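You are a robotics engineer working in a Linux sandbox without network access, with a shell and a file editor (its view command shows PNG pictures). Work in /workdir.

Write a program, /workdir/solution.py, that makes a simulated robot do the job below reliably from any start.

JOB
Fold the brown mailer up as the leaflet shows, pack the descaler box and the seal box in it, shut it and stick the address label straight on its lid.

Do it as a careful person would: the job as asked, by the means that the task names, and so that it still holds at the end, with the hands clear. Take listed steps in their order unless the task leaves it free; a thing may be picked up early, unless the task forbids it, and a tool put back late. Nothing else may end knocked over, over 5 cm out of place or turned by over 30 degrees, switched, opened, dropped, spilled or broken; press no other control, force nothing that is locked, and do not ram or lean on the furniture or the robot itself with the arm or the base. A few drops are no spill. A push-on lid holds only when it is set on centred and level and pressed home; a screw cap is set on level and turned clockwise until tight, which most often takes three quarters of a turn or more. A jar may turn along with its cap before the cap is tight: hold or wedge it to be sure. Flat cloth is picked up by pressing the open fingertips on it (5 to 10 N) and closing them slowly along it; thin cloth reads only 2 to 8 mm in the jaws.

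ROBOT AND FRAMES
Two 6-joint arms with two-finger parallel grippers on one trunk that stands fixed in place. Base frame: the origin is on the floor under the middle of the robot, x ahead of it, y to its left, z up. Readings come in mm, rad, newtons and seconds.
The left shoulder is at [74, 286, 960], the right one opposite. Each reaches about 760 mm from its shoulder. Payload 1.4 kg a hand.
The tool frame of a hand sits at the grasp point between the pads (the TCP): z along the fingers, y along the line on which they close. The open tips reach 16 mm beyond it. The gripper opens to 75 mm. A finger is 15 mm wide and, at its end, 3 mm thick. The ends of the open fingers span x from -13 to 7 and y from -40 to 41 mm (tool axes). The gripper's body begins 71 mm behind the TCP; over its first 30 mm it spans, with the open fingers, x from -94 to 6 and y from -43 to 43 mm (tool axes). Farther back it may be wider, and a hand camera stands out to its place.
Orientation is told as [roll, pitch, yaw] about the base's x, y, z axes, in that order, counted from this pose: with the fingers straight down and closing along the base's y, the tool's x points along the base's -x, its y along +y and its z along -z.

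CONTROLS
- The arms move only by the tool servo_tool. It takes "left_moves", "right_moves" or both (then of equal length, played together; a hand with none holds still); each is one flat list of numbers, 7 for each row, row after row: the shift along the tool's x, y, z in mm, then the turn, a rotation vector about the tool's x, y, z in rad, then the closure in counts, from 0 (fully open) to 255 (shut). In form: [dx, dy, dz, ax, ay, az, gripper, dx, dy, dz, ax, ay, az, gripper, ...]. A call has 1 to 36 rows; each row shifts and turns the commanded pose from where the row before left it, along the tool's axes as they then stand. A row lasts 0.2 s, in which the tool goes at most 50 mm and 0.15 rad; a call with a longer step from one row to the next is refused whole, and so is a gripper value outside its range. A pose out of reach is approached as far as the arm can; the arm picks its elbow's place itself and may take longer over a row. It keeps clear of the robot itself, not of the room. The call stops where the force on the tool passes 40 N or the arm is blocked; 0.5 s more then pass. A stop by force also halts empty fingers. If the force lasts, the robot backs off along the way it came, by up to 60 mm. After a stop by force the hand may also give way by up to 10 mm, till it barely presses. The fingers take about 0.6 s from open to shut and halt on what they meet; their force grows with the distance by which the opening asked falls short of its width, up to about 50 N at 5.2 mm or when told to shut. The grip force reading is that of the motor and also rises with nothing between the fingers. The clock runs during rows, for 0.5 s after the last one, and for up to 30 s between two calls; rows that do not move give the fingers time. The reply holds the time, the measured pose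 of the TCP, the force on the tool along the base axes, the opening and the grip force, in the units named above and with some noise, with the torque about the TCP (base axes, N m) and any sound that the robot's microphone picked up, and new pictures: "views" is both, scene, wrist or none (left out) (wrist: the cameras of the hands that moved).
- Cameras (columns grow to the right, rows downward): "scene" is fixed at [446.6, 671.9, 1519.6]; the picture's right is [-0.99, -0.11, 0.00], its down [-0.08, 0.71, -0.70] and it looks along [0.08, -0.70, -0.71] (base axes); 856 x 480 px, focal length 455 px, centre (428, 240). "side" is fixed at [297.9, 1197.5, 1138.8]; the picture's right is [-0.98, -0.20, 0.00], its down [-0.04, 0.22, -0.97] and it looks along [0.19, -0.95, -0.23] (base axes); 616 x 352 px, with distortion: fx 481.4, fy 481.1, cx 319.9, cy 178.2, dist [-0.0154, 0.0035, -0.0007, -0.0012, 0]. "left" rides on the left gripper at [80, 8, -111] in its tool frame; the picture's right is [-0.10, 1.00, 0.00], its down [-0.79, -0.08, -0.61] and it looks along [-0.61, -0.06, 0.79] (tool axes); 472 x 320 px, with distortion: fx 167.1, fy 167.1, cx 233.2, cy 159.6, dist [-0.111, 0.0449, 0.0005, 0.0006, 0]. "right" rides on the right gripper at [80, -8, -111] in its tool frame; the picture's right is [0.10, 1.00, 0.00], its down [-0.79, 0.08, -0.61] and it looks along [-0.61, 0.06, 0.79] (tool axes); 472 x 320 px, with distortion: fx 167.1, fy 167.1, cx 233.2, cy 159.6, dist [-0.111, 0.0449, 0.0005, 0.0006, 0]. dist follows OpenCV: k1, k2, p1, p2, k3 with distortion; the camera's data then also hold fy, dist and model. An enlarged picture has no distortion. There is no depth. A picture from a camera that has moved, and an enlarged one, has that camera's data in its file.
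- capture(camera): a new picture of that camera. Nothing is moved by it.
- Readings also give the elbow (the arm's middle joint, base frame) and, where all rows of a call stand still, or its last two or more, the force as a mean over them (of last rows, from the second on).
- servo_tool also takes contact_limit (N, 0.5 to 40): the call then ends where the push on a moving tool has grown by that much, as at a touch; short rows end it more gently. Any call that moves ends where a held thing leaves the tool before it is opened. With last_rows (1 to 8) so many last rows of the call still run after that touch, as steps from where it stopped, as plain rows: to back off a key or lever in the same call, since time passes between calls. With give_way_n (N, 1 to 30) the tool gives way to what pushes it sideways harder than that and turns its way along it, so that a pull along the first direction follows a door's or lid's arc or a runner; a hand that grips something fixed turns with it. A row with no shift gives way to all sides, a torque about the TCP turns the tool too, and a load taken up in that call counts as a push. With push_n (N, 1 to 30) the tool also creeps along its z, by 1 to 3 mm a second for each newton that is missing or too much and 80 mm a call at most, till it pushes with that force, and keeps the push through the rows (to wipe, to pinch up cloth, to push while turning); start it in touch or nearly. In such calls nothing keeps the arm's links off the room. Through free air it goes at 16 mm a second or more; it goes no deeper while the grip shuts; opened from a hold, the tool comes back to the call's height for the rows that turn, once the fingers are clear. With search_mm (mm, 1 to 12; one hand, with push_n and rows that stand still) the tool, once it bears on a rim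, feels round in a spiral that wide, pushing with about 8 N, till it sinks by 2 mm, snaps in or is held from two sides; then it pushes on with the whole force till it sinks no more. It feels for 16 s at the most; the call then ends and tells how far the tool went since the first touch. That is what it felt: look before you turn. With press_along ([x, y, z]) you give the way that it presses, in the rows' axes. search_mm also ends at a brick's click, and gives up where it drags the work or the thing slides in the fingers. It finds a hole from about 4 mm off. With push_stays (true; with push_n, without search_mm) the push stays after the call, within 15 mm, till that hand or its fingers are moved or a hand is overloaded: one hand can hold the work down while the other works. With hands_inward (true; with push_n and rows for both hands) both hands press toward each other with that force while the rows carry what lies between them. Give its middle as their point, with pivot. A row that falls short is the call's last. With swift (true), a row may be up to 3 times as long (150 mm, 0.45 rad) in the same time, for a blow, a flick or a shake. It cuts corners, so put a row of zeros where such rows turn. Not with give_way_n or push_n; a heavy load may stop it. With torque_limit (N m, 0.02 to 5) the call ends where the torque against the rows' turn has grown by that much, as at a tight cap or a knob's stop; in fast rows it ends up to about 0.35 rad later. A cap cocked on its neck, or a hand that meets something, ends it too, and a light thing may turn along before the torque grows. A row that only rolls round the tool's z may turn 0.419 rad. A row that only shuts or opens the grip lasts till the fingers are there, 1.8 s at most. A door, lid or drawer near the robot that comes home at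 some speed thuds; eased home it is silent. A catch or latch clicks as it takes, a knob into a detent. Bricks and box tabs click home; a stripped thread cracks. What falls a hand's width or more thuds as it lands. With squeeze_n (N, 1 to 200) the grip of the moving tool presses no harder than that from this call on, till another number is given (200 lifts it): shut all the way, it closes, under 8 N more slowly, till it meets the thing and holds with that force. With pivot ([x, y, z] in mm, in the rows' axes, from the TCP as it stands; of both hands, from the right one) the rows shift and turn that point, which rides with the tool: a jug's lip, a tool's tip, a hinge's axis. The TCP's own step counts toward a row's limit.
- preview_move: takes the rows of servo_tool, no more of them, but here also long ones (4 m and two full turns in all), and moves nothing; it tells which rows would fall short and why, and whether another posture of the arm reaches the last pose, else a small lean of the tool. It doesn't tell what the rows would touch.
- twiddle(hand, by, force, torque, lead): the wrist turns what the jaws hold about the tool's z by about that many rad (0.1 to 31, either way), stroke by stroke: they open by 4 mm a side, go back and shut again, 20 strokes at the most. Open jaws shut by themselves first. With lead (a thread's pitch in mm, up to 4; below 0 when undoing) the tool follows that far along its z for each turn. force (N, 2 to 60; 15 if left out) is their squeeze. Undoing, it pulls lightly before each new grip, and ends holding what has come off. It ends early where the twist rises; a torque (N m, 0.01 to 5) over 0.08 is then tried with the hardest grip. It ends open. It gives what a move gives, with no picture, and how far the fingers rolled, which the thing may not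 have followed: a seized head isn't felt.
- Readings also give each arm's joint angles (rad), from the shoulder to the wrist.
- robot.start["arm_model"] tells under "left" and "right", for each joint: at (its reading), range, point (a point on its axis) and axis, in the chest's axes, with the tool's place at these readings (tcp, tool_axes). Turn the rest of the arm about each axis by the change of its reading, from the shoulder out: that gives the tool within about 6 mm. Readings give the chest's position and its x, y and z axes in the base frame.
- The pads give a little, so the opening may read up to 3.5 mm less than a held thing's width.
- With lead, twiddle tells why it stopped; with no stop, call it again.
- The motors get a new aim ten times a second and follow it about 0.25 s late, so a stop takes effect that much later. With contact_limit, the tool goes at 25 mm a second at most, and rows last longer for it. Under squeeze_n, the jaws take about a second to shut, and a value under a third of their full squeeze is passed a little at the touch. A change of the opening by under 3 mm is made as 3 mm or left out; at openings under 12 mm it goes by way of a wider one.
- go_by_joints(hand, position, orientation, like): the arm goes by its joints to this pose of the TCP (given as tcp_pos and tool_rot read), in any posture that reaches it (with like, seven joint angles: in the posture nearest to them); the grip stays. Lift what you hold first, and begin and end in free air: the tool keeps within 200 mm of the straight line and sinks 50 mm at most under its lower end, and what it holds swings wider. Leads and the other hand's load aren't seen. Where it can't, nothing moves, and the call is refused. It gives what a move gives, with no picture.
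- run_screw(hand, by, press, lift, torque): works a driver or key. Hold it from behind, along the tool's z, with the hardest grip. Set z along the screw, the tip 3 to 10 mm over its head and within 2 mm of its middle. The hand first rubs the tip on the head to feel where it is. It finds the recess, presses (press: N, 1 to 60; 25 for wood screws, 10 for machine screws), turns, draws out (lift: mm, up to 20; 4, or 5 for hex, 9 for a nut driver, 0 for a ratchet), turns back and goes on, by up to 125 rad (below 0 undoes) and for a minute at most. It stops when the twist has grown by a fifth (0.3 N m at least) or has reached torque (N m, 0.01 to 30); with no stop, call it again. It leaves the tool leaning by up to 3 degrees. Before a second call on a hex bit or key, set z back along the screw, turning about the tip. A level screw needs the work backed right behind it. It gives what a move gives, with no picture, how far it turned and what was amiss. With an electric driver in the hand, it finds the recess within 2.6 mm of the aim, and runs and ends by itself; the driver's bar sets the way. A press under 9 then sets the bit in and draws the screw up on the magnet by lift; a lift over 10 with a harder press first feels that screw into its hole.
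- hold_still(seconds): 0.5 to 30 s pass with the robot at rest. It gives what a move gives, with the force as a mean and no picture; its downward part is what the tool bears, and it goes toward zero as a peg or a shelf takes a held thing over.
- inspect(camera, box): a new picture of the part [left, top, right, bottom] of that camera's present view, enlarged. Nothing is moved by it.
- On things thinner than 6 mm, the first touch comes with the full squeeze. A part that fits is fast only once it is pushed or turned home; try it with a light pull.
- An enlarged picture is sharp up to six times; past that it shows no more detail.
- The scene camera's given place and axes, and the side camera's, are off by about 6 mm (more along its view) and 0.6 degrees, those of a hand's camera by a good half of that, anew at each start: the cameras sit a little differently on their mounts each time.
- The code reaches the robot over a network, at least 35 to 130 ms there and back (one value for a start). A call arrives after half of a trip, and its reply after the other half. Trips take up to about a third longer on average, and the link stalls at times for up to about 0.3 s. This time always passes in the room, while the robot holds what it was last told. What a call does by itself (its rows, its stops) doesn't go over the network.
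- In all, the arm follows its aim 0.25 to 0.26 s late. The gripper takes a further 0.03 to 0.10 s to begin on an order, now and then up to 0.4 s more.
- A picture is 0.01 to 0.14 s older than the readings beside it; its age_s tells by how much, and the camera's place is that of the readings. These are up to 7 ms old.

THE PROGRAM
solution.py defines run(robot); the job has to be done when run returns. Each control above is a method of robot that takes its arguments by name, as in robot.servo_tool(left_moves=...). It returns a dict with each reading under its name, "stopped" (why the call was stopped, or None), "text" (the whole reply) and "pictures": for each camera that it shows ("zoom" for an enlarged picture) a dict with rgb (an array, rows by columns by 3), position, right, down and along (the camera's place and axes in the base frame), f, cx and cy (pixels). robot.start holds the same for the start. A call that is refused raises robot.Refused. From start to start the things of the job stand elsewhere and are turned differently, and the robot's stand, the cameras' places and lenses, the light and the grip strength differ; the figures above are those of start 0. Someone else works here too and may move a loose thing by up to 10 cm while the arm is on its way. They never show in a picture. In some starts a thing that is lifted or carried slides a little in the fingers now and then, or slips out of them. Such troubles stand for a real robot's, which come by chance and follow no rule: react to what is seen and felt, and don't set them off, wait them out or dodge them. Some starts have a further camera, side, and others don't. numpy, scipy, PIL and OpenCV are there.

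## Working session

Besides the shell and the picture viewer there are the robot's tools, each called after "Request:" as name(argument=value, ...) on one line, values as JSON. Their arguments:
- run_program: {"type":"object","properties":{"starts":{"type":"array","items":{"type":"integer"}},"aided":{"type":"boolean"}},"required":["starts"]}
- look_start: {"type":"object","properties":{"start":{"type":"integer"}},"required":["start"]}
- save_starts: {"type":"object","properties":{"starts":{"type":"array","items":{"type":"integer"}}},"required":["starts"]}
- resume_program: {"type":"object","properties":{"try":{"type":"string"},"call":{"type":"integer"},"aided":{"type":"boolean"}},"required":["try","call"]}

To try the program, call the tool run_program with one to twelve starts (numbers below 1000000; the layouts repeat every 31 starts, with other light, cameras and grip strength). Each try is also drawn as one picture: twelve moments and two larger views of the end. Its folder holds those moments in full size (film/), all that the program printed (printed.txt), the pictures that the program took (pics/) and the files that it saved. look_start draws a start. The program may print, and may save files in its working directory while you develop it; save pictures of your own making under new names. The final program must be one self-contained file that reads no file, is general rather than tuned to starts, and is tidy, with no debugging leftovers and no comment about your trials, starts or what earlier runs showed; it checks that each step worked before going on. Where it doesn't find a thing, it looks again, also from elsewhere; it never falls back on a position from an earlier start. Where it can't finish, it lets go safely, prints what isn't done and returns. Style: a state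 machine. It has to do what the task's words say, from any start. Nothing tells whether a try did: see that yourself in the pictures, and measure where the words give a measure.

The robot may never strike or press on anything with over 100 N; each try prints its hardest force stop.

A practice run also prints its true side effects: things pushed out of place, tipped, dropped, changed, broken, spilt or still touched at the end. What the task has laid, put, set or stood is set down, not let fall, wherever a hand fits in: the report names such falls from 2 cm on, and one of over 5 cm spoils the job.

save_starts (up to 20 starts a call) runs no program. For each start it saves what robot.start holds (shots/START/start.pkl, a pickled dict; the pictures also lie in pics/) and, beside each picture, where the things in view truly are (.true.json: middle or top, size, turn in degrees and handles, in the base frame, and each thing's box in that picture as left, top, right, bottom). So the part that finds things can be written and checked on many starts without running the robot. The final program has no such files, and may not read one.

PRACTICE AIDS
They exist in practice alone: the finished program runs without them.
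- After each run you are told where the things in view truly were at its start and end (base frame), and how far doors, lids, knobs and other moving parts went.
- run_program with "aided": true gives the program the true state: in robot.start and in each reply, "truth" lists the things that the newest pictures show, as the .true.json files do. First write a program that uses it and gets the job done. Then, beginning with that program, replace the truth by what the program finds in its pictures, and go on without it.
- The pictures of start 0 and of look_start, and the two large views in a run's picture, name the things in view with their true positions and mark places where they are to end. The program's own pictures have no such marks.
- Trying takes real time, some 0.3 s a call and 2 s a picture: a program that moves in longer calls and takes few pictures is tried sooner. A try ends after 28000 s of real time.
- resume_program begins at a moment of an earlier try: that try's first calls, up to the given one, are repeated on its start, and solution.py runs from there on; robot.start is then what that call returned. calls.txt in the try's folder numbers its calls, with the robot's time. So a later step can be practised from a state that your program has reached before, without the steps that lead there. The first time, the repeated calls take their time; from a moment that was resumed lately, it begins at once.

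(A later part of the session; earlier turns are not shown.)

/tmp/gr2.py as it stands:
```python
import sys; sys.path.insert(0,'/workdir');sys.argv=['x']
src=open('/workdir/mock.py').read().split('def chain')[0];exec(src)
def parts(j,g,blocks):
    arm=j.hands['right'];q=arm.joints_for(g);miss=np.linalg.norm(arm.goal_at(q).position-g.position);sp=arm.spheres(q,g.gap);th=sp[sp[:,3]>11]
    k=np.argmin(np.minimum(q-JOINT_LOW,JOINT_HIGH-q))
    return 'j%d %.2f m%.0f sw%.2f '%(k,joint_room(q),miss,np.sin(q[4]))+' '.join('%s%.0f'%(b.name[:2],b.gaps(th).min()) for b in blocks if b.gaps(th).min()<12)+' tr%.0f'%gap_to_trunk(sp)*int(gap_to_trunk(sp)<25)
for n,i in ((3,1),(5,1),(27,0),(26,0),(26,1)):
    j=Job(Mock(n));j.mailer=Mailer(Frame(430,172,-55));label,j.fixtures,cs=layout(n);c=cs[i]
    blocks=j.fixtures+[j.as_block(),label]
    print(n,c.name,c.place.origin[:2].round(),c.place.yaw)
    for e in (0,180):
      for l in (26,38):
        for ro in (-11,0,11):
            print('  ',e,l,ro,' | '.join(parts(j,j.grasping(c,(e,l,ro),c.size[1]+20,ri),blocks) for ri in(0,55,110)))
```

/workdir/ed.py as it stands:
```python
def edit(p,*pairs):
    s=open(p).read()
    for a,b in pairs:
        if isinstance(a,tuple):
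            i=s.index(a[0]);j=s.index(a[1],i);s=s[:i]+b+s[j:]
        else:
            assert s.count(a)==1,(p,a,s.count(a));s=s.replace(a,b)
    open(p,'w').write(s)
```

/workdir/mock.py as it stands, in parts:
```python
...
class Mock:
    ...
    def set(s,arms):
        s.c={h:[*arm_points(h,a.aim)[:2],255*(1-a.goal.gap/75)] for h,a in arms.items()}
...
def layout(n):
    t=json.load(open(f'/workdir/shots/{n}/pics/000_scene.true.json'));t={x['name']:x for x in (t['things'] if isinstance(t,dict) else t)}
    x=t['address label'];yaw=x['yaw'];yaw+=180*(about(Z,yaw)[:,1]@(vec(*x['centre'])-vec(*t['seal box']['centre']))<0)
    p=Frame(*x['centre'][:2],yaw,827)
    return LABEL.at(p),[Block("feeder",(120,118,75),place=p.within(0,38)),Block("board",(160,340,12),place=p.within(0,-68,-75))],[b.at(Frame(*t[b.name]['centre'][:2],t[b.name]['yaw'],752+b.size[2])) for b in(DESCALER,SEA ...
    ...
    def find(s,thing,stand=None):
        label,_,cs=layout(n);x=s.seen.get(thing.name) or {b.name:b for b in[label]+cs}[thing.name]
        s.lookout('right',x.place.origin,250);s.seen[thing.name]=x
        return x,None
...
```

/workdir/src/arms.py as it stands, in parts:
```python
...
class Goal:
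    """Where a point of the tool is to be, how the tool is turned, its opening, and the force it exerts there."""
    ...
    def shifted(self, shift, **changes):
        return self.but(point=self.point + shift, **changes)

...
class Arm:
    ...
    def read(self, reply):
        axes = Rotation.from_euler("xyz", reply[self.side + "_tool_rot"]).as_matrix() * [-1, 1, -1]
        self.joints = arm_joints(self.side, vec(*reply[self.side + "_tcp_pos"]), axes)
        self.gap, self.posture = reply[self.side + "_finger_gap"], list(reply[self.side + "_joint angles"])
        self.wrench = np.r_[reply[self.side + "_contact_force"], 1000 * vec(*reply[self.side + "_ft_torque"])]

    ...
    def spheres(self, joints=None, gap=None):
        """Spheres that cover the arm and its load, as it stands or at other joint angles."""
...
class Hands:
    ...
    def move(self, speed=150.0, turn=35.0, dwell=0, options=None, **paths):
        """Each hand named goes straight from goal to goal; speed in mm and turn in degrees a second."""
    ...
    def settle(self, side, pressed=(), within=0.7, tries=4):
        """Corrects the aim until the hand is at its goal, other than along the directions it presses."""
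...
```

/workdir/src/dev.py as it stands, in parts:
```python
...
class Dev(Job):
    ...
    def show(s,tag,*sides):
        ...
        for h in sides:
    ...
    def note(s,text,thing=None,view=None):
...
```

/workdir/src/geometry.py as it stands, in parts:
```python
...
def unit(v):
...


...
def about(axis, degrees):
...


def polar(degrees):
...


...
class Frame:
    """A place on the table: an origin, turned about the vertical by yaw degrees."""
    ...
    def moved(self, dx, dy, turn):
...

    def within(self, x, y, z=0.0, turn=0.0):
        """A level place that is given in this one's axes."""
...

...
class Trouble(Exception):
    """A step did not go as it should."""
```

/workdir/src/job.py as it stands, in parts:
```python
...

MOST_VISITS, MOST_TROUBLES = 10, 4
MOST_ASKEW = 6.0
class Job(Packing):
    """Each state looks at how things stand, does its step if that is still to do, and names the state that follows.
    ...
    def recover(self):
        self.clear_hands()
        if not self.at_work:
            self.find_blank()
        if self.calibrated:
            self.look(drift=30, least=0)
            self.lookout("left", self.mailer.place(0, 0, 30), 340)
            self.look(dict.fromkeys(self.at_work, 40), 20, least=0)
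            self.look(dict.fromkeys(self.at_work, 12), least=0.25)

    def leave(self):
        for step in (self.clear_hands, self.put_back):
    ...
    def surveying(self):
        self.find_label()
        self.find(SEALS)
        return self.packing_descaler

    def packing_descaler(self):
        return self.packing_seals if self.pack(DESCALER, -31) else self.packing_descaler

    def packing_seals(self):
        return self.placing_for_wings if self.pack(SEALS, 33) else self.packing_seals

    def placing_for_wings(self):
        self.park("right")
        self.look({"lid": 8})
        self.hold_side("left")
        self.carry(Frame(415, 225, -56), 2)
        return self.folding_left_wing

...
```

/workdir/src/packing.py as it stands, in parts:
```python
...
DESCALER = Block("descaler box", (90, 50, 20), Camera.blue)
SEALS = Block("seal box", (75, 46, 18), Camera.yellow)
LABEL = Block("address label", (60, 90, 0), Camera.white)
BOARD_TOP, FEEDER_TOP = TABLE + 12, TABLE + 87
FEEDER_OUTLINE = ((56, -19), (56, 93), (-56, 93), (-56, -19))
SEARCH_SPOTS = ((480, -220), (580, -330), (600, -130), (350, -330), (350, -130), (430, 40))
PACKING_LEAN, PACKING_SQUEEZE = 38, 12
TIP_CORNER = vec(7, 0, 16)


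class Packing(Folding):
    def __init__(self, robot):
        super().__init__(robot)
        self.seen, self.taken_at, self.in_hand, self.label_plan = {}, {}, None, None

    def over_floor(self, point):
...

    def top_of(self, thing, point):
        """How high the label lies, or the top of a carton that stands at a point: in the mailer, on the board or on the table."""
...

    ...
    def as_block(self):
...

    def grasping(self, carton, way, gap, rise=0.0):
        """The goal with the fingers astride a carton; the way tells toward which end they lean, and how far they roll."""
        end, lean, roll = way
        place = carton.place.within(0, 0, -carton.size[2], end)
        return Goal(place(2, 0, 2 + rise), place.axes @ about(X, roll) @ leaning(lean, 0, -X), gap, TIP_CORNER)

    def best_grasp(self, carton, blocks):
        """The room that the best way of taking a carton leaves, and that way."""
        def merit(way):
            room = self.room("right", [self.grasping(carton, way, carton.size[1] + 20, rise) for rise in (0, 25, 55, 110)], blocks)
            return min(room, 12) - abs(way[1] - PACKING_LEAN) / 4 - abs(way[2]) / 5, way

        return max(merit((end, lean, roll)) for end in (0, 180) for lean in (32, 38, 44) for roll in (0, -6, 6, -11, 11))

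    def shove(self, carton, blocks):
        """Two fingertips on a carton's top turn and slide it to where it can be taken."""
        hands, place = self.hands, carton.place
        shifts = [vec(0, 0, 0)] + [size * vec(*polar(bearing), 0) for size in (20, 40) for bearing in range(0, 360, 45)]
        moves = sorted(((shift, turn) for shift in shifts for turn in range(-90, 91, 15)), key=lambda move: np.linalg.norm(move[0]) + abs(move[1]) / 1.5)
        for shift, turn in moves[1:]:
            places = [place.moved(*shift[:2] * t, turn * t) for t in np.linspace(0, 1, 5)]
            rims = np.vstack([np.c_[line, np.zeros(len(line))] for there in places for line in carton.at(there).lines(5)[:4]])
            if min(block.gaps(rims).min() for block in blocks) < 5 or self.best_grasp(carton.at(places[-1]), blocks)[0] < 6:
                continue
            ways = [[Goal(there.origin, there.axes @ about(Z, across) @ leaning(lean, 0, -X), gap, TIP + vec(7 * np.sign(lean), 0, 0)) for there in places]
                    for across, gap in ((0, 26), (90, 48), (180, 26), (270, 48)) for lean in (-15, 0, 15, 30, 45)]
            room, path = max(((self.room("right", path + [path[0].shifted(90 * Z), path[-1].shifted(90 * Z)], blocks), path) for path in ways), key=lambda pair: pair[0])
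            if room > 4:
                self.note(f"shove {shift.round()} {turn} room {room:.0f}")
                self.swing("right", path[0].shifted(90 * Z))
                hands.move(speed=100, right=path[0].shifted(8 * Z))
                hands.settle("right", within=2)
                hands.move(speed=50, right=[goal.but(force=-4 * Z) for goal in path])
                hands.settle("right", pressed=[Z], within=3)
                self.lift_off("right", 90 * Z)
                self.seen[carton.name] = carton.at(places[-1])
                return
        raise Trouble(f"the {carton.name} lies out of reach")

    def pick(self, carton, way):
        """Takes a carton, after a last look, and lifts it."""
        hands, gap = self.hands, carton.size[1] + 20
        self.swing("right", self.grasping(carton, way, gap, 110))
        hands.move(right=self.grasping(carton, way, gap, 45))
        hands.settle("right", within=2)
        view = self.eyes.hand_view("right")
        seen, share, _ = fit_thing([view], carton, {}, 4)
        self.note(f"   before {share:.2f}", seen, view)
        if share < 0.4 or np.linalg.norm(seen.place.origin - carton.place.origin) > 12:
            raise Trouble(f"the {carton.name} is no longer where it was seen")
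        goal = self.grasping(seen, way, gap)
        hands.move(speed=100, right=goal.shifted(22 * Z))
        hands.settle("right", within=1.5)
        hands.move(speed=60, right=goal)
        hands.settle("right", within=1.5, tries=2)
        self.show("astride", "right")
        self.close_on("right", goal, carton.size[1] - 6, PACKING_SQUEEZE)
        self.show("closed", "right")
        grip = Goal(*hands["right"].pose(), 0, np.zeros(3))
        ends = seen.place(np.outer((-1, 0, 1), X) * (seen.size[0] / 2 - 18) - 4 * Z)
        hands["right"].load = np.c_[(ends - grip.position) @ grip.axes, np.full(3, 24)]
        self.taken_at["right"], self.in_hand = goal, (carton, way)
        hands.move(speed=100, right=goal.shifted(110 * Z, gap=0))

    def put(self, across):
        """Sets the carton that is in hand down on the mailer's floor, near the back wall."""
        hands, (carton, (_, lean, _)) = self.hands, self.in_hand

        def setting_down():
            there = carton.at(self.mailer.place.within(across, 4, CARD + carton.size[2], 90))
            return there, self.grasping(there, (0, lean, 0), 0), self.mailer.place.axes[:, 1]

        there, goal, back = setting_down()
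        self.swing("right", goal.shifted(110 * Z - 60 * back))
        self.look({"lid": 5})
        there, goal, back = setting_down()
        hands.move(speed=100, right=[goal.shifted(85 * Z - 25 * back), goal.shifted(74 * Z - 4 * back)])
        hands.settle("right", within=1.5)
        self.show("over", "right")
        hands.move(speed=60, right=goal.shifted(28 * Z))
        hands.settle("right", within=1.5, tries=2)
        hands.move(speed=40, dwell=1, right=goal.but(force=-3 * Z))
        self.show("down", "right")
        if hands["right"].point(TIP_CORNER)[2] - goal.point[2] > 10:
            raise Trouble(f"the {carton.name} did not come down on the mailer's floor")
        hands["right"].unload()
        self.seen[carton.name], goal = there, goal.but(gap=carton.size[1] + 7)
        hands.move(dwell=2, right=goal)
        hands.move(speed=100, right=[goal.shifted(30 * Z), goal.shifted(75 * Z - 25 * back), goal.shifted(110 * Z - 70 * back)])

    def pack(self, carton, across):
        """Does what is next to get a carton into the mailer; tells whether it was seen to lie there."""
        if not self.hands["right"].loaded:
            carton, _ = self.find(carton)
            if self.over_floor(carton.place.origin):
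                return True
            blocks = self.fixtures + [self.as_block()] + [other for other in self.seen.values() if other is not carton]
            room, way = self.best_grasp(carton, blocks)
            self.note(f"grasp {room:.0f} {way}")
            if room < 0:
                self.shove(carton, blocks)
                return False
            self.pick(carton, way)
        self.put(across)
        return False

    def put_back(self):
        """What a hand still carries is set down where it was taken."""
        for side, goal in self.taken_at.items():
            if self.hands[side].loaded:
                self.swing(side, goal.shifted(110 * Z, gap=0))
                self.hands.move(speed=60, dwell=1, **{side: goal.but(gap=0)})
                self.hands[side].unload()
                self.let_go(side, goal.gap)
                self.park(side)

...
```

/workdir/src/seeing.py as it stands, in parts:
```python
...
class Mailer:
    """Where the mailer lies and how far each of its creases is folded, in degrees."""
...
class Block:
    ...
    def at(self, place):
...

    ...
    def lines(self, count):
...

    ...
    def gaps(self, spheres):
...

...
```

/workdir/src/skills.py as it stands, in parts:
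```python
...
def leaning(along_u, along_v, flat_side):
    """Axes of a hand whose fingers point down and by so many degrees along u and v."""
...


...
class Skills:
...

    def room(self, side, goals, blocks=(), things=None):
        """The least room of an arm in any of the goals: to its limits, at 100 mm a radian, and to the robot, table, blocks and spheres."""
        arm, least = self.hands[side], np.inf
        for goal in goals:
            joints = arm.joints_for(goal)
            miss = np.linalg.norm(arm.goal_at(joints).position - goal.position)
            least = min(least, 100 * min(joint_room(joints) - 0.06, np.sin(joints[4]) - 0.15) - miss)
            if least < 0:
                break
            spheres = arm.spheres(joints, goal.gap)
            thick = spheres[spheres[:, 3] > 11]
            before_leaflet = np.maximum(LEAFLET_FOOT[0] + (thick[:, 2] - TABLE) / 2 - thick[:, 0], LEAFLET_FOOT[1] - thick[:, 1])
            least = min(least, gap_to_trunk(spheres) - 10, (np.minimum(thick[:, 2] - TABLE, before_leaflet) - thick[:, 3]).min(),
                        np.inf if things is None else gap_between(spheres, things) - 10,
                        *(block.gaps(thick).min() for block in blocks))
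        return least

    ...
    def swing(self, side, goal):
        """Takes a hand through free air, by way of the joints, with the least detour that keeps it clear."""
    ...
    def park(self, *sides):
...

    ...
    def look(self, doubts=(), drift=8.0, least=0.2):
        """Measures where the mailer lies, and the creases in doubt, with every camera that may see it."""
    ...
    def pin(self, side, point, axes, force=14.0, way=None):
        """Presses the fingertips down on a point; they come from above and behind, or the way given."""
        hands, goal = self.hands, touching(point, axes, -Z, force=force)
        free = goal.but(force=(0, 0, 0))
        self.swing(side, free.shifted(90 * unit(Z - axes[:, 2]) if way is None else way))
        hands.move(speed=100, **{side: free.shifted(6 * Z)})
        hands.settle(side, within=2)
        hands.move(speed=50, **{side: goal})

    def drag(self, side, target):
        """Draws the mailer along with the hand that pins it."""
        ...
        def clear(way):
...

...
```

```bash
cd /workdir && python3 - <<'E'
from ed import edit
edit('src/packing.py',
('PACKING_LEAN, PACKING_SQUEEZE = 38, 12\nTIP_CORNER = vec(7, 0, 16)\n',
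'''PACKING_PLACES = {DESCALER.name: -31, SEALS.name: 33}
PACKING_LEAN, PACKING_SQUEEZE, NUDGE = 38, 12, 28.0
TIP_CORNER = vec(7, 0, 16)
SHUT_FINGERS = np.array([(x, y * (3 + back / 4), 16 - back) for back in range(0, 30, 2) for x in (7, -7 - 0.8 * back) for y in (-1, 1)])
'''),
('self.seen, self.taken_at, self.in_hand, self.label_plan = {}, {}, None, None','self.seen, self.taken_at, self.packed, self.in_hand, self.label_plan = {}, {}, set(), None, None'),
(('    def best_grasp(self','    def pick(self'),
'''    def best_grasp(self, carton, blocks):
        """The room that the best way of taking a carton leaves, and that way."""
        def merit(way):
            *low, high = (self.grasping(carton, way, carton.size[1] + 20, rise) for rise in (0, 25, 55, 110))
            room = min(self.room("right", low, blocks), self.room("right", [high], blocks) + 12)
            return min(room, 12) - abs(way[1] - PACKING_LEAN) / 4 - abs(way[2]) / 5, way

        return max(merit((end, lean, roll)) for end in (0, 180) for lean in (32, 38, 44) for roll in (0, -6, 6, -11, 11))

    def nudging(self, carton, way, blocks):
        """The goals by which the shut fingertips push a carton a little along one of its axes, or None where they have no room."""
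        spot, way, best = carton.place(-way * carton.size / 2 + (5 - carton.size[2]) * Z), carton.place.axes @ way, (0, None)
        for lean in (0, 15, 30, 42, 52):
            for axes in (about(Z, bearing) @ leaning(lean, 0, vec(*polar(facing), 0))
                         for bearing in range(0, 360 if lean else 90, 20) for facing in (0, 90, 180, 270)):
                fingers = SHUT_FINGERS @ axes.T
                lowest = fingers[:, 2].min()
                lead = (fingers[fingers[:, 2] < lowest + carton.size[2] - 5] @ way).max()
                start = Goal(spot - (lead + 9) * way - lowest * Z, axes, at=np.zeros(3))
                end = start.shifted((9 + NUDGE) * way)
                path = [start.shifted(60 * unit(Z - axes[:, 2])), start.shifted(26 * Z), start, end, end.shifted(26 * Z - 8 * way)]
                best = max(best, (min(10, self.room("right", path[::-1], blocks)), path), key=lambda pair: pair[0])
                if best[0] == 10:
                    return path
        return best[1]

    def can_slide(self, carton, blocks):
        """Whether a carton could be slid to this place: clear of other things, away from the table's edge, and on the same level."""
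        rims = np.vstack(carton.lines(6)[4:8]) + 4 * Z
        around = carton.place(np.array([X, -X, Y, -Y]) * 22)
        return (min(block.gaps(np.c_[rims, np.zeros(len(rims))]).min() for block in blocks) > 2
                and all(self.top_of(carton, point) == carton.place.origin[2] for point in around))

    def plan_nudge(self, carton, blocks, room):
        """The first of the fewest pushes that bring a carton to where it can be taken with room to spare, or at least with more."""
        places, seen, best = [(np.zeros(3), None)], {(0, 0, 0)}, (room + 3, None)
        for steps, first in places:
            here = carton.at(carton.place.within(*NUDGE * steps))
            if first:
                best = max(best, (self.best_grasp(here, blocks)[0], first), key=lambda pair: pair[0])
            if best[0] > 2:
                break
            for way in (X, -X, Y, -Y):
                there = carton.at(here.place.within(*NUDGE * way))
                if (tuple(steps + way) not in seen and abs(steps + way).sum() < 6 and self.can_slide(there, blocks)
                        and there.place.origin[0] > min(TABLE_IS_SURE, carton.place.origin[0] - 10)):
                    path = self.nudging(here, way, blocks)
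                    if path:
                        seen.add(tuple(steps + way))
                        places.append((steps + way, first or path))
        return best[1]

    def nudge(self, path):
        hands, (above, over, start, end, clear) = self.hands, path
        self.swing("right", above)
        hands.move(right=over)
        hands.settle("right", within=2)
        hands.move(speed=60, right=start)
        hands.settle("right", within=2, tries=2)
        hands.move(speed=40, right=end.but(force=unit(end.point - start.point)))
        hands.settle("right", within=3, tries=2)
        self.show("nudged", "right")
        hands.move(speed=80, right=[clear, clear.shifted(above.point - over.point)])

'''),
('''        """Takes a carton, after a last look, and lifts it."""''','''        """Takes a carton and lifts it, unless a last look shows that it has been moved."""'''),
('''            raise Trouble(f"the {carton.name} is no longer where it was seen")''','''            return hands.move(right=self.grasping(carton, way, gap, 110))'''),
('    def put(self, across):','    def put(self):'),
('within(across, 4, CARD','within(PACKING_PLACES[carton.name], 4, CARD'),
(('    def pack(self, carton','    def put_back'),
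'''    def fetch(self, carton):
        """Notes a carton as packed if it is seen in the mailer; else takes it, or pushes it to where it can be taken.
        Tells whether any of that could be done."""
        carton, _ = self.find(carton)
        if self.over_floor(carton.place.origin):
            self.packed.add(carton.name)
            return True
        blocks = self.fixtures + [self.as_block()] + [other for other in self.seen.values() if other is not carton]
        room, way = self.best_grasp(carton, blocks)
        self.note(f"grasp {room:.0f} {way}")
        path = room < 0 and self.plan_nudge(carton, blocks, room)
        if path:
            self.nudge(path)
        elif room > -7:
            self.pick(carton, way)
        return bool(path) or room > -7

'''),
('BOARD_TOP, FEEDER_TOP = TABLE + 12, TABLE + 87\n','BOARD_TOP, FEEDER_TOP = TABLE + 12, TABLE + 87\nTABLE_IS_SURE = 340.0  # nearer to the robot than this, the table may end\n'))
edit('src/job.py',
(('        return self.packing_descaler\n','    def placing_for_wings'),
'''        return self.packing

    def packing(self):
        left_out = [carton for carton in (DESCALER, SEALS) if carton.name not in self.packed]
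        if not left_out:
            return self.placing_for_wings
        if not self.hands["right"].loaded and not any(self.fetch(carton) for carton in left_out):
            raise Trouble(f"the {left_out[0].name} lies out of reach")
        if self.hands["right"].loaded:
            self.put()
        return self.packing

'''),
('MOST_VISITS, MOST_TROUBLES = 10, 4','MOST_VISITS, MOST_TROUBLES = 16, 4'),
('''            self.look(dict.fromkeys(self.at_work, 12), least=0.25)
''','''            self.look(dict.fromkeys(self.at_work, 12), least=0.25)
            self.park("left")
'''))
edit('src/skills.py',
('''        hands.move(speed=50, **{side: goal})

    def drag''','''        hands.move(speed=25, **{side: goal.but(force=-1.5 * Z)})
        hands.move(speed=80, **{side: goal})

    def drag'''))
E
cat > /tmp/gr.py <<'E'
import sys,time; sys.path.insert(0,'/workdir');sys.argv=['x']
src=open('/workdir/mock.py').read().split('def chain')[0];exec(src)
for n in (3,5,26,27,12):
    j=Job(Mock(n));j.mailer=Mailer(Frame(430,172,-55));label,j.fixtures,cs=layout(n);print('layout',n)
    for _ in range(12):
        for i,c in enumerate(cs):
            blocks=j.fixtures+[j.as_block(),label]+[o for o in cs if o is not c];t=time.time()
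            r,w=j.best_grasp(c,blocks);p=r<0 and j.plan_nudge(c,blocks,r)
            print('  ',c.name,c.place.origin[:2].round(),'%.0f'%r,w,'%.1fs'%(time.time()-t),end=' ')
            if p:
                way=unit(p[3].point-p[2].point);cs[i]=c.at(c.place.moved(*NUDGE*way[:2],0));print('push',(way@c.place.axes).round(),'fingers',p[2].axes[:,2].round(2),'flat',p[2].axes[:,0].round(2),'room %.0f'%j.room('right',p,blocks));break
            if r>-7: cs.pop(i);print('pick');break
            print('stuck')
        else: break
E
python3 /tmp/gr.py
```

```text
layout 3
   descaler box [ 651. -135.] -55 (180, 32, 11) 1.2s push [-1.  0.  0.] fingers [ 0.5  0.2 -0.9] flat [-0.3  0.9  0. ] room 35
   descaler box [ 659. -162.] -51 (180, 32, 11) 1.2s push [-1.  0.  0.] fingers [ 0.5  0.  -0.9] flat [0. 1. 0.] room 14
   descaler box [ 666. -189.] -48 (180, 38, 11) 1.2s push [-0.  1.  0.] fingers [ 0.7  0.  -0.7] flat [0. 1. 0.] room 25
   descaler box [ 640. -197.] -21 (180, 38, 11) 1.2s stuck
   seal box [ 570. -159.] -13 (180, 38, 11) 1.5s push [ 1. -0.  0.] fingers [ 0.3  0.  -1. ] flat [-1.   0.  -0.3] room 17
   descaler box [ 640. -197.] -21 (180, 38, 11) 1.3s stuck
   seal box [ 562. -132.] -10 (180, 38, 6) 1.0s push [ 1. -0.  0.] fingers [ 0.3  0.  -1. ] flat [-1.   0.  -0.3] room 17
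   descaler box [ 640. -197.] -21 (180, 38, 11) 0.4s push [-0.  1.  0.] fingers [ 0.5  0.  -0.9] flat [0. 1. 0.] room 28
   descaler box [ 613. -204.] 5 (180, 32, 11) 0.0s pick
   seal box [ 555. -105.] -1 (180, 38, 11) 0.0s pick
layout 5
   descaler box [674. -91.] -86 (0, 32, -11) 1.7s push [1. 0. 0.] fingers [ 0.5  0.  -0.9] flat [0. 1. 0.] room 11
   descaler box [666. -64.] -83 (0, 32, -11) 1.7s push [1. 0. 0.] fingers [ 0.5  0.  -0.9] flat [0. 1. 0.] room 15
   descaler box [658. -37.] -80 (0, 38, -11) 1.8s push [0. 1. 0.] fingers [ 0.7  0.3 -0.6] flat [-0.3  0.9  0. ] room 9
   descaler box [631. -46.] -53 (0, 38, -11) 1.5s stuck
   seal box [ 593. -115.] -13 (0, 38, -11) 2.6s push [1. 0. 0.] fingers [ 0.1  0.8 -0.6] flat [-0.1 -0.6 -0.8] room 10
   descaler box [631. -46.] -53 (0, 38, -11) 1.8s push [-1. -0.  0.] fingers [ 0.5  0.2 -0.9] flat [-0.3  0.9  0. ] room 21
   descaler box [639. -72.] -56 (0, 32, -11) 1.7s push [-1. -0.  0.] fingers [ 0.5  0.2 -0.9] flat [-0.3  0.9  0. ] room 19
   descaler box [647. -99.] -59 (0, 32, -11) 2.0s push [-1. -0.  0.] fingers [ 0.5  0.2 -0.9] flat [-0.3  0.9  0. ] room 19
   descaler box [ 655. -126.] -61 (180, 32, 11) 2.0s push [-1. -0.  0.] fingers [ 0.5  0.2 -0.9] flat [-0.3  0.9  0. ] room 19
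   descaler box [ 664. -153.] -57 (180, 32, 11) 1.8s push [-0.  1.  0.] fingers [ 0.7  0.  -0.7] flat [0. 1. 0.] room 26
   descaler box [ 637. -161.] -30 (180, 32, 11) 1.6s push [-0.  1.  0.] fingers [ 0.5  0.  -0.9] flat [0. 1. 0.] room 19
   descaler box [ 610. -169.] -8 (180, 38, 11) 1.4s stuck
   seal box [585. -88.] -12 (0, 44, -11) 2.8s push [1. 0. 0.] fingers [ 0.3  0.6 -0.7] flat [-0.9  0.5  0. ] room 5
   descaler box [ 610. -169.] -8 (180, 38, 11) 2.0s stuck
   seal box [577. -61.] -8 (0, 38, -11) 2.4s stuck
layout 26
   descaler box [ 313. -269.] -20 (0, 44, 11) 0.1s push [ 1. -0.  0.] fingers [ 0.  0. -1.] flat [0. 1. 0.] room 18
   descaler box [ 339. -279.] 2 (0, 32, -11) 0.1s pick
   seal box [ 342. -189.] -4 (0, 32, 6) 0.3s push [ 1. -0.  0.] fingers [ 0.  0. -1.] flat [-0.3  0.9  0. ] room 30
   seal box [ 368. -199.] 3 (0, 38, 11) 0.1s pick
layout 27
   descaler box [ 237. -182.] 1 (180, 44, 11) 0.1s pick
   seal box [ 318. -158.] 3 (180, 44, -11) 0.1s pick
layout 12
   descaler box [ 547. -205.] 12 (0, 38, 0) 0.1s pick
   seal box [ 621. -165.] 4 (0, 38, 11) 0.0s pick
```

```bash
cd /workdir && python3 - <<'E'
from ed import edit
edit('src/skills.py',
('def room(self, side, goals, blocks=(), things=None):','def room(self, side, goals, blocks=(), things=None, slack=0.0):'),
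('''        """The least room of an arm in any of the goals: to its limits, at 100 mm a radian, and to the robot, table, blocks and spheres."""''',
'''        """The least room of an arm in any of the goals: to the robot, table, blocks and spheres,
        and, with some slack if given, to its own limits, at 100 mm a radian."""'''),
('np.sin(joints[4]) - 0.15) - miss)\n            if least < 0:','np.sin(joints[4]) - 0.15) - miss + slack)\n            if least < -12:'))
edit('src/packing.py',
('''            *low, high = (self.grasping(carton, way, carton.size[1] + 20, rise) for rise in (0, 25, 55, 110))
            room = min(self.room("right", low, blocks), self.room("right", [high], blocks) + 12)
''','''            room = min(self.room("right", [self.grasping(carton, way, carton.size[1] + 20, rise)], blocks, slack=slack)
                       for rise, slack in ((0, 4), (25, 7), (55, 12), (110, 17)))
'''),
('''(room + 3, None)''','''(max(room + 3, LEAST_ROOM), None)'''),
('''        elif room > -7:
            self.pick(carton, way)
        return bool(path) or room > -7''','''        elif room > LEAST_ROOM:
            self.pick(carton, way)
        return bool(path) or room > LEAST_ROOM'''),
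('PACKING_LEAN, PACKING_SQUEEZE, NUDGE = 38, 12, 28.0','PACKING_LEAN, PACKING_SQUEEZE, NUDGE, LEAST_ROOM = 38, 12, 28.0, -7.0'))
E
python3 /tmp/gr.py; cat > /tmp/gr3.py <<'E'
import sys,time; sys.path.insert(0,'/workdir');sys.argv=['x']
src=open('/workdir/mock.py').read().split('def chain')[0];exec(src)
n=5;j=Job(Mock(n));j.mailer=Mailer(Frame(430,172,-55));label,j.fixtures,cs=layout(n);c=cs[1]
for b in (20,10,0,-10,-20):
    print(b,'  '.join('%d:%.0f%s'%(a,*j.best_grasp(c.at(c.place.within(a,b)),j.fixtures+[j.as_block(),label])) for a in(-56,-28,0,28,42,56)))
E
python3 /tmp/gr3.py
```

```text
layout 3
   descaler box [ 651. -135.] -50 (180, 32, 11) 1.2s stuck
   seal box [ 570. -159.] -13 (180, 38, 11) 2.5s push [ 1. -0.  0.] fingers [ 0.3  0.  -1. ] flat [-1.   0.  -0.3] room 17
   descaler box [ 651. -135.] -50 (180, 32, 11) 1.3s stuck
   seal box [ 562. -132.] -10 (180, 38, 6) 1.7s push [ 0. -1.  0.] fingers [ 0.3 -0.6 -0.7] flat [ 0.4 -0.6  0.7] room 0
   descaler box [ 651. -135.] -50 (180, 32, 11) 0.7s stuck
   seal box [ 589. -124.] 3 (0, 38, -11) 0.1s pick
   descaler box [ 651. -135.] -50 (180, 32, 11) 2.1s push [ 1. -0.  0.] fingers [ 0.5  0.  -0.9] flat [0. 1. 0.] room 27
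   descaler box [ 643. -108.] -47 (0, 32, -11) 1.2s push [ 1. -0.  0.] fingers [ 0.5  0.  -0.9] flat [0. 1. 0.] room 22
   descaler box [636. -81.] -44 (0, 32, -11) 0.8s push [-0.  1.  0.] fingers [ 0.7  0.  -0.7] flat [0. 1. 0.] room 15
   descaler box [609. -89.] -17 (0, 32, -11) 0.4s push [-0.  1.  0.] fingers [ 0.5  0.  -0.9] flat [0. 1. 0.] room 12
   descaler box [582. -97.] 5 (0, 32, -11) 0.0s pick
layout 5
   descaler box [674. -91.] -81 (0, 32, -11) 1.5s stuck
   seal box [ 593. -115.] -13 (180, 38, 11) 3.4s stuck
layout 26
   descaler box [ 313. -269.] -24 (0, 32, -11) 0.1s push [ 1. -0.  0.] fingers [ 0.  0. -1.] flat [0. 1. 0.] room 18
   descaler box [ 339. -279.] 2 (0, 32, -11) 0.1s pick
   seal box [ 342. -189.] -4 (0, 32, 6) 0.3s push [ 1. -0.  0.] fingers [ 0.  0. -1.] flat [-0.3  0.9  0. ] room 30
   seal box [ 368. -199.] 3 (0, 38, 11) 0.1s pick
layout 27
   descaler box [ 237. -182.] 1 (180, 44, 11) 0.1s pick
   seal box [ 318. -158.] 3 (180, 44, -11) 0.1s pick
layout 12
   descaler box [ 547. -205.] 12 (0, 38, 0) 0.1s pick
   seal box [ 621. -165.] 4 (0, 38, 11) 0.0s pick
20 -56:-13(180, 38, 6)  -28:-15(0, 32, -6)  0:-15(180, 32, 6)  28:-15(0, 32, -6)  42:-14(0, 32, -6)  56:-13(0, 38, -6)
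10 -56:-8(0, 38, -11)  -28:-11(0, 38, -11)  0:-13(0, 38, -11)  28:-12(180, 32, 11)  42:-12(180, 32, 11)  56:-8(0, 38, -6)
0 -56:-8(180, 32, 11)  -28:-11(0, 38, -11)  0:-13(180, 38, 11)  28:-13(0, 38, -11)  42:-13(0, 38, -11)  56:-8(0, 32, -11)
-10 -56:-8(180, 32, 11)  -28:-14(0, 32, -11)  0:-13(0, 38, -11)  28:-12(0, 38, -11)  42:-12(0, 38, -11)  56:-6(0, 32, -11)
-20 -56:-17(180, 32, 11)  -28:-21(180, 32, 11)  0:-19(0, 32, -11)  28:-16(0, 32, -11)  42:-14(0, 38, -11)  56:-13(0, 38, -11)
```

```bash
cd /workdir && cat > /tmp/gr3.py <<'E'
import sys,time; sys.path.insert(0,'/workdir');sys.argv=['x']
exec(open('/tmp/gr2.py').read().split('for n,i in')[0])
n=5;j=Job(Mock(n));j.mailer=Mailer(Frame(430,172,-55));label,j.fixtures,cs=layout(n);c=cs[1];blocks=j.fixtures+[j.as_block(),label]
for a,e,ro in ((-56,0,-11),(-28,0,-11),(56,180,11),(56,0,-11)):
  for l in (12,22,32,44):
    cc=c.at(c.place.within(a,0))
    print(a,e,l,ro,' | '.join(parts(j,j.grasping(cc,(e,l,ro),c.size[1]+20,ri),blocks) for ri in(0,25,55,110)))
E
python3 /tmp/gr3.py
```

```text
-56 0 12 -11 j2 0.29 m0 sw0.98 fe1 ad-15 | j2 0.24 m0 sw0.98 fe10 ad-9 | j2 0.15 m0 sw0.98  | j2 0.04 m10 sw0.98 
-56 0 22 -11 j2 0.22 m0 sw0.92 fe1 ad-9 | j2 0.16 m0 sw0.92 fe11 ad2 | j2 0.04 m0 sw0.92  | j2 0.04 m14 sw0.92 
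-56 0 32 -11 j2 0.04 m1 sw0.83 fe1 ad-5 | j2 0.04 m4 sw0.83 fe9 ad8 | j2 0.04 m9 sw0.83  | j2 0.04 m22 sw0.83 
-56 0 44 -11 j2 0.04 m19 sw0.70 fe-9 ad6 | j2 0.04 m21 sw0.70 fe-6 | j2 0.04 m25 sw0.70 fe10 | j2 0.04 m36 sw0.70 
-28 0 12 -11 j2 0.31 m0 sw0.98 fe1 ad-15 | j2 0.26 m0 sw0.98 fe10 ad-9 | j2 0.17 m0 sw0.98  | j2 0.04 m9 sw0.98 
-28 0 22 -11 j2 0.28 m0 sw0.92 fe2 ad-13 | j2 0.23 m0 sw0.92 fe9 ad-6 | j2 0.13 m0 sw0.92  | j2 0.04 m11 sw0.92 
-28 0 32 -11 j2 0.16 m0 sw0.84 fe2 ad-8 | j2 0.10 m0 sw0.84 fe7 ad-5 | j2 0.04 m3 sw0.84  | j2 0.04 m16 sw0.84 
-28 0 44 -11 j2 0.04 m9 sw0.70 fe-6 ad-9 | j2 0.04 m11 sw0.70 fe-4 ad-4 | j2 0.04 m16 sw0.70 fe8 | j2 0.04 m27 sw0.70 
56 180 12 11 j2 0.22 m0 sw0.97 fe1 ad-15 | j2 0.16 m0 sw0.97 fe10 ad-8 | j2 0.04 m0 sw0.97  | j2 0.04 m14 sw0.97 
56 180 22 11 j2 0.04 m0 sw0.92 fe1 ad-9 | j2 0.04 m3 sw0.92 fe8 ad1 | j2 0.04 m8 sw0.92  | j2 0.04 m22 sw0.92 
56 180 32 11 j2 0.04 m13 sw0.83 fe-10 ad-6 | j2 0.04 m16 sw0.83 fe-2 ad6 | j2 0.04 m21 sw0.83 fe10 | j2 0.04 m34 sw0.83 
56 180 44 11 j2 0.04 m35 sw0.71 fe-16 ma9 ad0 | j2 0.04 m37 sw0.71 fe-10 ma11 ad10 | j2 0.04 m41 sw0.71 fe4 | j3 -0.01 m52 sw0.71 
56 0 12 -11 j2 0.23 m0 sw0.98 fe3 ad12 | j2 0.17 m0 sw0.98 fe10 | j2 0.06 m0 sw0.98  | j2 0.04 m14 sw0.98 
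56 0 22 -11 j2 0.31 m0 sw0.94 fe2 ad-0 | j2 0.26 m0 sw0.94 fe9 ad5 | j2 0.17 m0 sw0.94  | j2 0.04 m8 sw0.94 
56 0 32 -11 j2 0.32 m0 sw0.85 fe2 ad-5 | j2 0.28 m0 sw0.85 fe8 ad-3 | j2 0.20 m0 sw0.85  | j2 0.04 m6 sw0.85 
56 0 44 -11 j2 0.25 m0 sw0.71 fe2 ad-8 | j2 0.21 m0 sw0.71 fe6 ad-11 | j2 0.13 m0 sw0.71 ad7 | j2 0.04 m8 sw0.71 
```

```bash
cd /workdir && python3 - <<'E'
from ed import edit
edit('src/packing.py',
('''the way tells toward which end they lean, and how far they roll."""
        end, lean, roll = way''','''the way tells toward which end they lean and how far,
        how far they roll, and how far short of its middle they take it."""
        end, lean, roll, short = way'''),
('Goal(place(2, 0, 2 + rise)','Goal(place(2 - short, 0, 2 + rise)'),
('- abs(way[2]) / 5, way','- abs(way[2]) / 5 - way[3] / 5, way'),
('''        return max(merit((end, lean, roll)) for end in (0, 180) for lean in (32, 38, 44) for roll in (0, -6, 6, -11, 11))''',
'''        return max(merit((end, lean, roll, short)) for end in (0, 180) for roll in (0, -6, 6, -11, 11)
                   for lean, short in ((32, 0), (38, 0), (44, 0), (27, 18), (32, 15), (38, 12)))'''),
('hands, (carton, (_, lean, _)) = self.hands, self.in_hand','hands, (carton, (_, lean, _, short)) = self.hands, self.in_hand'),
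('(0, lean, 0), 0)','(0, lean, 0, short), 0)'))
E
sed -i 's/for n in (3,5,26,27,12)/for n in (3,5,26,27,12,8)/' /tmp/gr.py; python3 /tmp/gr.py
```

```text
layout 3
   descaler box [ 651. -135.] -50 (180, 32, 11, 0) 1.8s stuck
   seal box [ 570. -159.] -13 (180, 38, 11, 0) 2.8s push [ 1. -0.  0.] fingers [ 0.3  0.  -1. ] flat [-1.   0.  -0.3] room 17
   descaler box [ 651. -135.] -50 (180, 32, 11, 0) 1.8s stuck
   seal box [ 562. -132.] -10 (180, 38, 6, 0) 1.9s push [ 0. -1.  0.] fingers [ 0.3 -0.6 -0.7] flat [ 0.4 -0.6  0.7] room 0
   descaler box [ 651. -135.] -50 (180, 32, 11, 0) 1.1s stuck
   seal box [ 589. -124.] 3 (0, 38, -11, 0) 0.1s pick
   descaler box [ 651. -135.] -50 (180, 32, 11, 0) 3.0s push [ 1. -0.  0.] fingers [ 0.5  0.  -0.9] flat [0. 1. 0.] room 27
   descaler box [ 643. -108.] -47 (0, 32, -11, 0) 1.7s push [ 1. -0.  0.] fingers [ 0.5  0.  -0.9] flat [0. 1. 0.] room 22
   descaler box [636. -81.] -44 (0, 32, -11, 0) 1.1s push [-0.  1.  0.] fingers [ 0.7  0.  -0.7] flat [0. 1. 0.] room 15
   descaler box [609. -89.] -17 (0, 32, -11, 0) 0.6s push [-0.  1.  0.] fingers [ 0.5  0.  -0.9] flat [0. 1. 0.] room 12
   descaler box [582. -97.] 5 (0, 32, -11, 0) 0.1s pick
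layout 5
   descaler box [674. -91.] -81 (0, 32, -11, 0) 2.1s stuck
   seal box [ 593. -115.] -13 (180, 38, 11, 0) 4.2s stuck
layout 26
   descaler box [ 313. -269.] -24 (0, 32, -11, 0) 0.3s push [ 1. -0.  0.] fingers [ 0.  0. -1.] flat [0. 1. 0.] room 18
   descaler box [ 339. -279.] 2 (0, 32, -11, 0) 0.1s pick
   seal box [ 342. -189.] -4 (0, 32, 6, 0) 0.5s push [ 1. -0.  0.] fingers [ 0.  0. -1.] flat [-0.3  0.9  0. ] room 30
   seal box [ 368. -199.] 3 (0, 38, 11, 0) 0.1s pick
layout 27
   descaler box [ 237. -182.] 1 (180, 44, 11, 0) 0.1s pick
   seal box [ 318. -158.] 5 (180, 38, -11, 12) 0.2s pick
layout 12
   descaler box [ 547. -205.] 12 (0, 38, 0, 0) 0.1s pick
   seal box [ 621. -165.] 6 (0, 38, 11, 12) 0.1s pick
layout 8
   descaler box [635. -55.] 10 (180, 38, 11, 0) 0.1s pick
   seal box [ 611. -137.] 6 (180, 38, -11, 12) 0.1s pick
```

```bash
cd /workdir && python3 - <<'E'
from ed import edit
edit('src/packing.py',
(('    def nudging(self','        for lean in (0, 15, 30, 42, 52)'),
'''    def nudging(self, carton, spot, way, blocks):
        """The goals by which the shut fingertips push a carton a little by a spot of its side, or None where they have no room."""
        spot, way, best = carton.place(spot + (5 - carton.size[2]) * Z), carton.place.axes @ way, (0, None)
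'''),
(('    def can_slide','    def nudge(self'),
'''    def nudges(self, carton, blocks):
        """The pushes that leave a carton clear of other things, away from the table's edge and on the same level:
        where it then lies, the spot that is pushed, and which way."""
        for way, aside in ((way, aside) for way in (X, -X, Y, -Y) for aside in (0, -0.65, 0.65)):
            spot = (aside * np.cross(Z, way) - way) * carton.size / 2
            lever = np.cross(Z, spot)
            spin = NUDGE * (lever @ way) / (carton.size[:2] @ carton.size[:2] / 4 + lever @ lever)
            there = carton.at(carton.place.within(*(NUDGE * way - spin * lever), np.degrees(spin)))
            rims = np.c_[np.vstack(there.lines(6)[4:8]) + 4 * Z, np.zeros(24)]
            if (min(block.gaps(rims).min() for block in blocks) > 2 and there.place.origin[0] > min(TABLE_IS_SURE, carton.place.origin[0] - 10)
                    and all(self.top_of(carton, there.place(22 * axis)) == there.place.origin[2] for axis in (X, -X, Y, -Y))):
                yield there, spot, way

    def plan_nudge(self, carton, blocks, room):
        """The first of the fewest pushes that bring a carton to where it can be taken with room to spare, or at least with more."""
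        places, best = [(carton, None)], (max(room + 3, LEAST_ROOM), None)
        for _ in range(5):
            choices = sorted(((self.best_grasp(there, blocks)[0], here, first, there, spot, way)
                              for here, first in places for there, spot, way in self.nudges(here, blocks)), key=lambda choice: -choice[0])
            places = []
            for room, here, first, there, spot, way in choices:
                new = all(np.linalg.norm(there.place(40 * X) - other.place(40 * X)) > 8 for other, _ in places)
                path = len(places) < 6 and new and self.nudging(here, spot, way, blocks)
                if path:
                    places.append((there, first or path))
                    best = max(best, (room, first or path), key=lambda pair: pair[0])
                if best[0] > 2:
                    return best[1]
        return best[1]

'''))
E
cat > /tmp/gr.py <<'E'
import sys,time; sys.path.insert(0,'/workdir');sys.argv=['x']
src=open('/workdir/mock.py').read().split('def chain')[0];exec(src)
for n in (3,5,26):
    j=Job(Mock(n));j.mailer=Mailer(Frame(430,172,-55));label,j.fixtures,cs=layout(n);print('layout',n)
    for _ in range(12):
        for i,c in enumerate(cs):
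            blocks=j.fixtures+[j.as_block(),label]+[o for o in cs if o is not c];t=time.time()
            r,w=j.best_grasp(c,blocks);p=r<0 and j.plan_nudge(c,blocks,r)
            print('  ',c.name,c.place.origin[:2].round(),round(c.place.yaw),'%.0f'%r,w,'%.1fs'%(time.time()-t),end=' ')
            if p:
                cs[i],sp,way=next(x for x in j.nudges(c,blocks) if (q:=j.nudging(c,*x[1:],blocks)) and np.allclose(q[2].point,p[2].point));print('push',sp.round(),'fingers',p[2].axes[:,2].round(2),'flat',p[2].axes[:,0].round(2),'room %.0f'%j.room('right',p,blocks));break
            if r>-7: cs.pop(i);print('pick');break
            print('stuck')
        else: break
E
python3 /tmp/gr.py
```

```text
layout 3
   descaler box [ 651. -135.] 106 -50 (180, 32, 11, 0) 5.9s push [45. 16.  0.] fingers [ 0.5  0.  -0.9] flat [-0. -1. -0.] room 25
   descaler box [ 662. -159.] 111 -40 (180, 38, 11, 0) 1.0s push [ 29. -25.  -0.] fingers [ 0.7  0.  -0.7] flat [0. 1. 0.] room 22
   descaler box [ 643. -172.] 123 6 (180, 38, 11, 0) 0.1s pick
   seal box [ 570. -159.] 106 -13 (180, 38, 11, 0) 11.4s push [38. 15.  0.] fingers [ 0.3  0.  -1. ] flat [-1.   0.  -0.3] room 11
   seal box [ 581. -183.] 113 -5 (180, 38, 0, 0) 1.6s push [-24.  23.   0.] fingers [ 0.2 -0.2 -1. ] flat [-0.7  0.6 -0.3] room 10
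   seal box [ 600. -170.] 126 8 (180, 44, 0, 0) 0.1s pick
layout 5
   descaler box [674. -91.] 107 -81 (0, 32, -11, 0) 14.4s push [-29. -25.   0.] fingers [ 0.7  0.3 -0.6] flat [-0.3  0.9  0. ] room 9
   descaler box [651. -93.] 96 -34 (0, 44, -11, 0) 9.2s push [29. 25.  0.] fingers [ 0.7 -0.3 -0.6] flat [-0.6  0.2 -0.8] room 10
   descaler box [674. -96.] 84 -28 (0, 44, -11, 0) 5.6s push [29. 25.  0.] fingers [ 0.4  0.3 -0.9] flat [ 0.6 -0.8 -0. ] room 14
   descaler box [ 695. -103.] 73 -25 (0, 44, -11, 0) 1.0s push [-29. -25.   0.] fingers [ 0.7  0.  -0.7] flat [0. 1. 0.] room 11
   descaler box [676. -91.] 62 7 (0, 44, -11, 0) 0.1s pick
   seal box [ 593. -115.] 107 -13 (180, 38, 11, 0) 9.5s push [-38.  15.   0.] fingers [ 0.2  0.4 -0.9] flat [-0.9  0.5  0. ] room 7
   seal box [590. -89.] 100 -13 (0, 38, -11, 0) 1.3s push [24. 23.  0.] fingers [ 0.5 -0.2 -0.9] flat [-0.3 -0.9 -0. ] room 12
   seal box [613. -90.] 87 2 (0, 44, -6, 0) 0.1s pick
layout 26
   descaler box [ 313. -269.] -20 -24 (0, 32, -11, 0) 1.1s push [-45.  16.   0.] fingers [ 0.  0. -1.] flat [0. 1. 0.] room 23
   descaler box [ 336. -282.] -25 5 (0, 32, -11, 0) 0.1s pick
   seal box [ 342. -189.] -20 -4 (0, 32, 6, 0) 1.1s push [-38.  15.   0.] fingers [ 0.  0. -1.] flat [-0.3  0.9  0. ] room 18
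   seal box [ 365. -202.] -27 4 (0, 32, 11, 0) 0.1s pick
```

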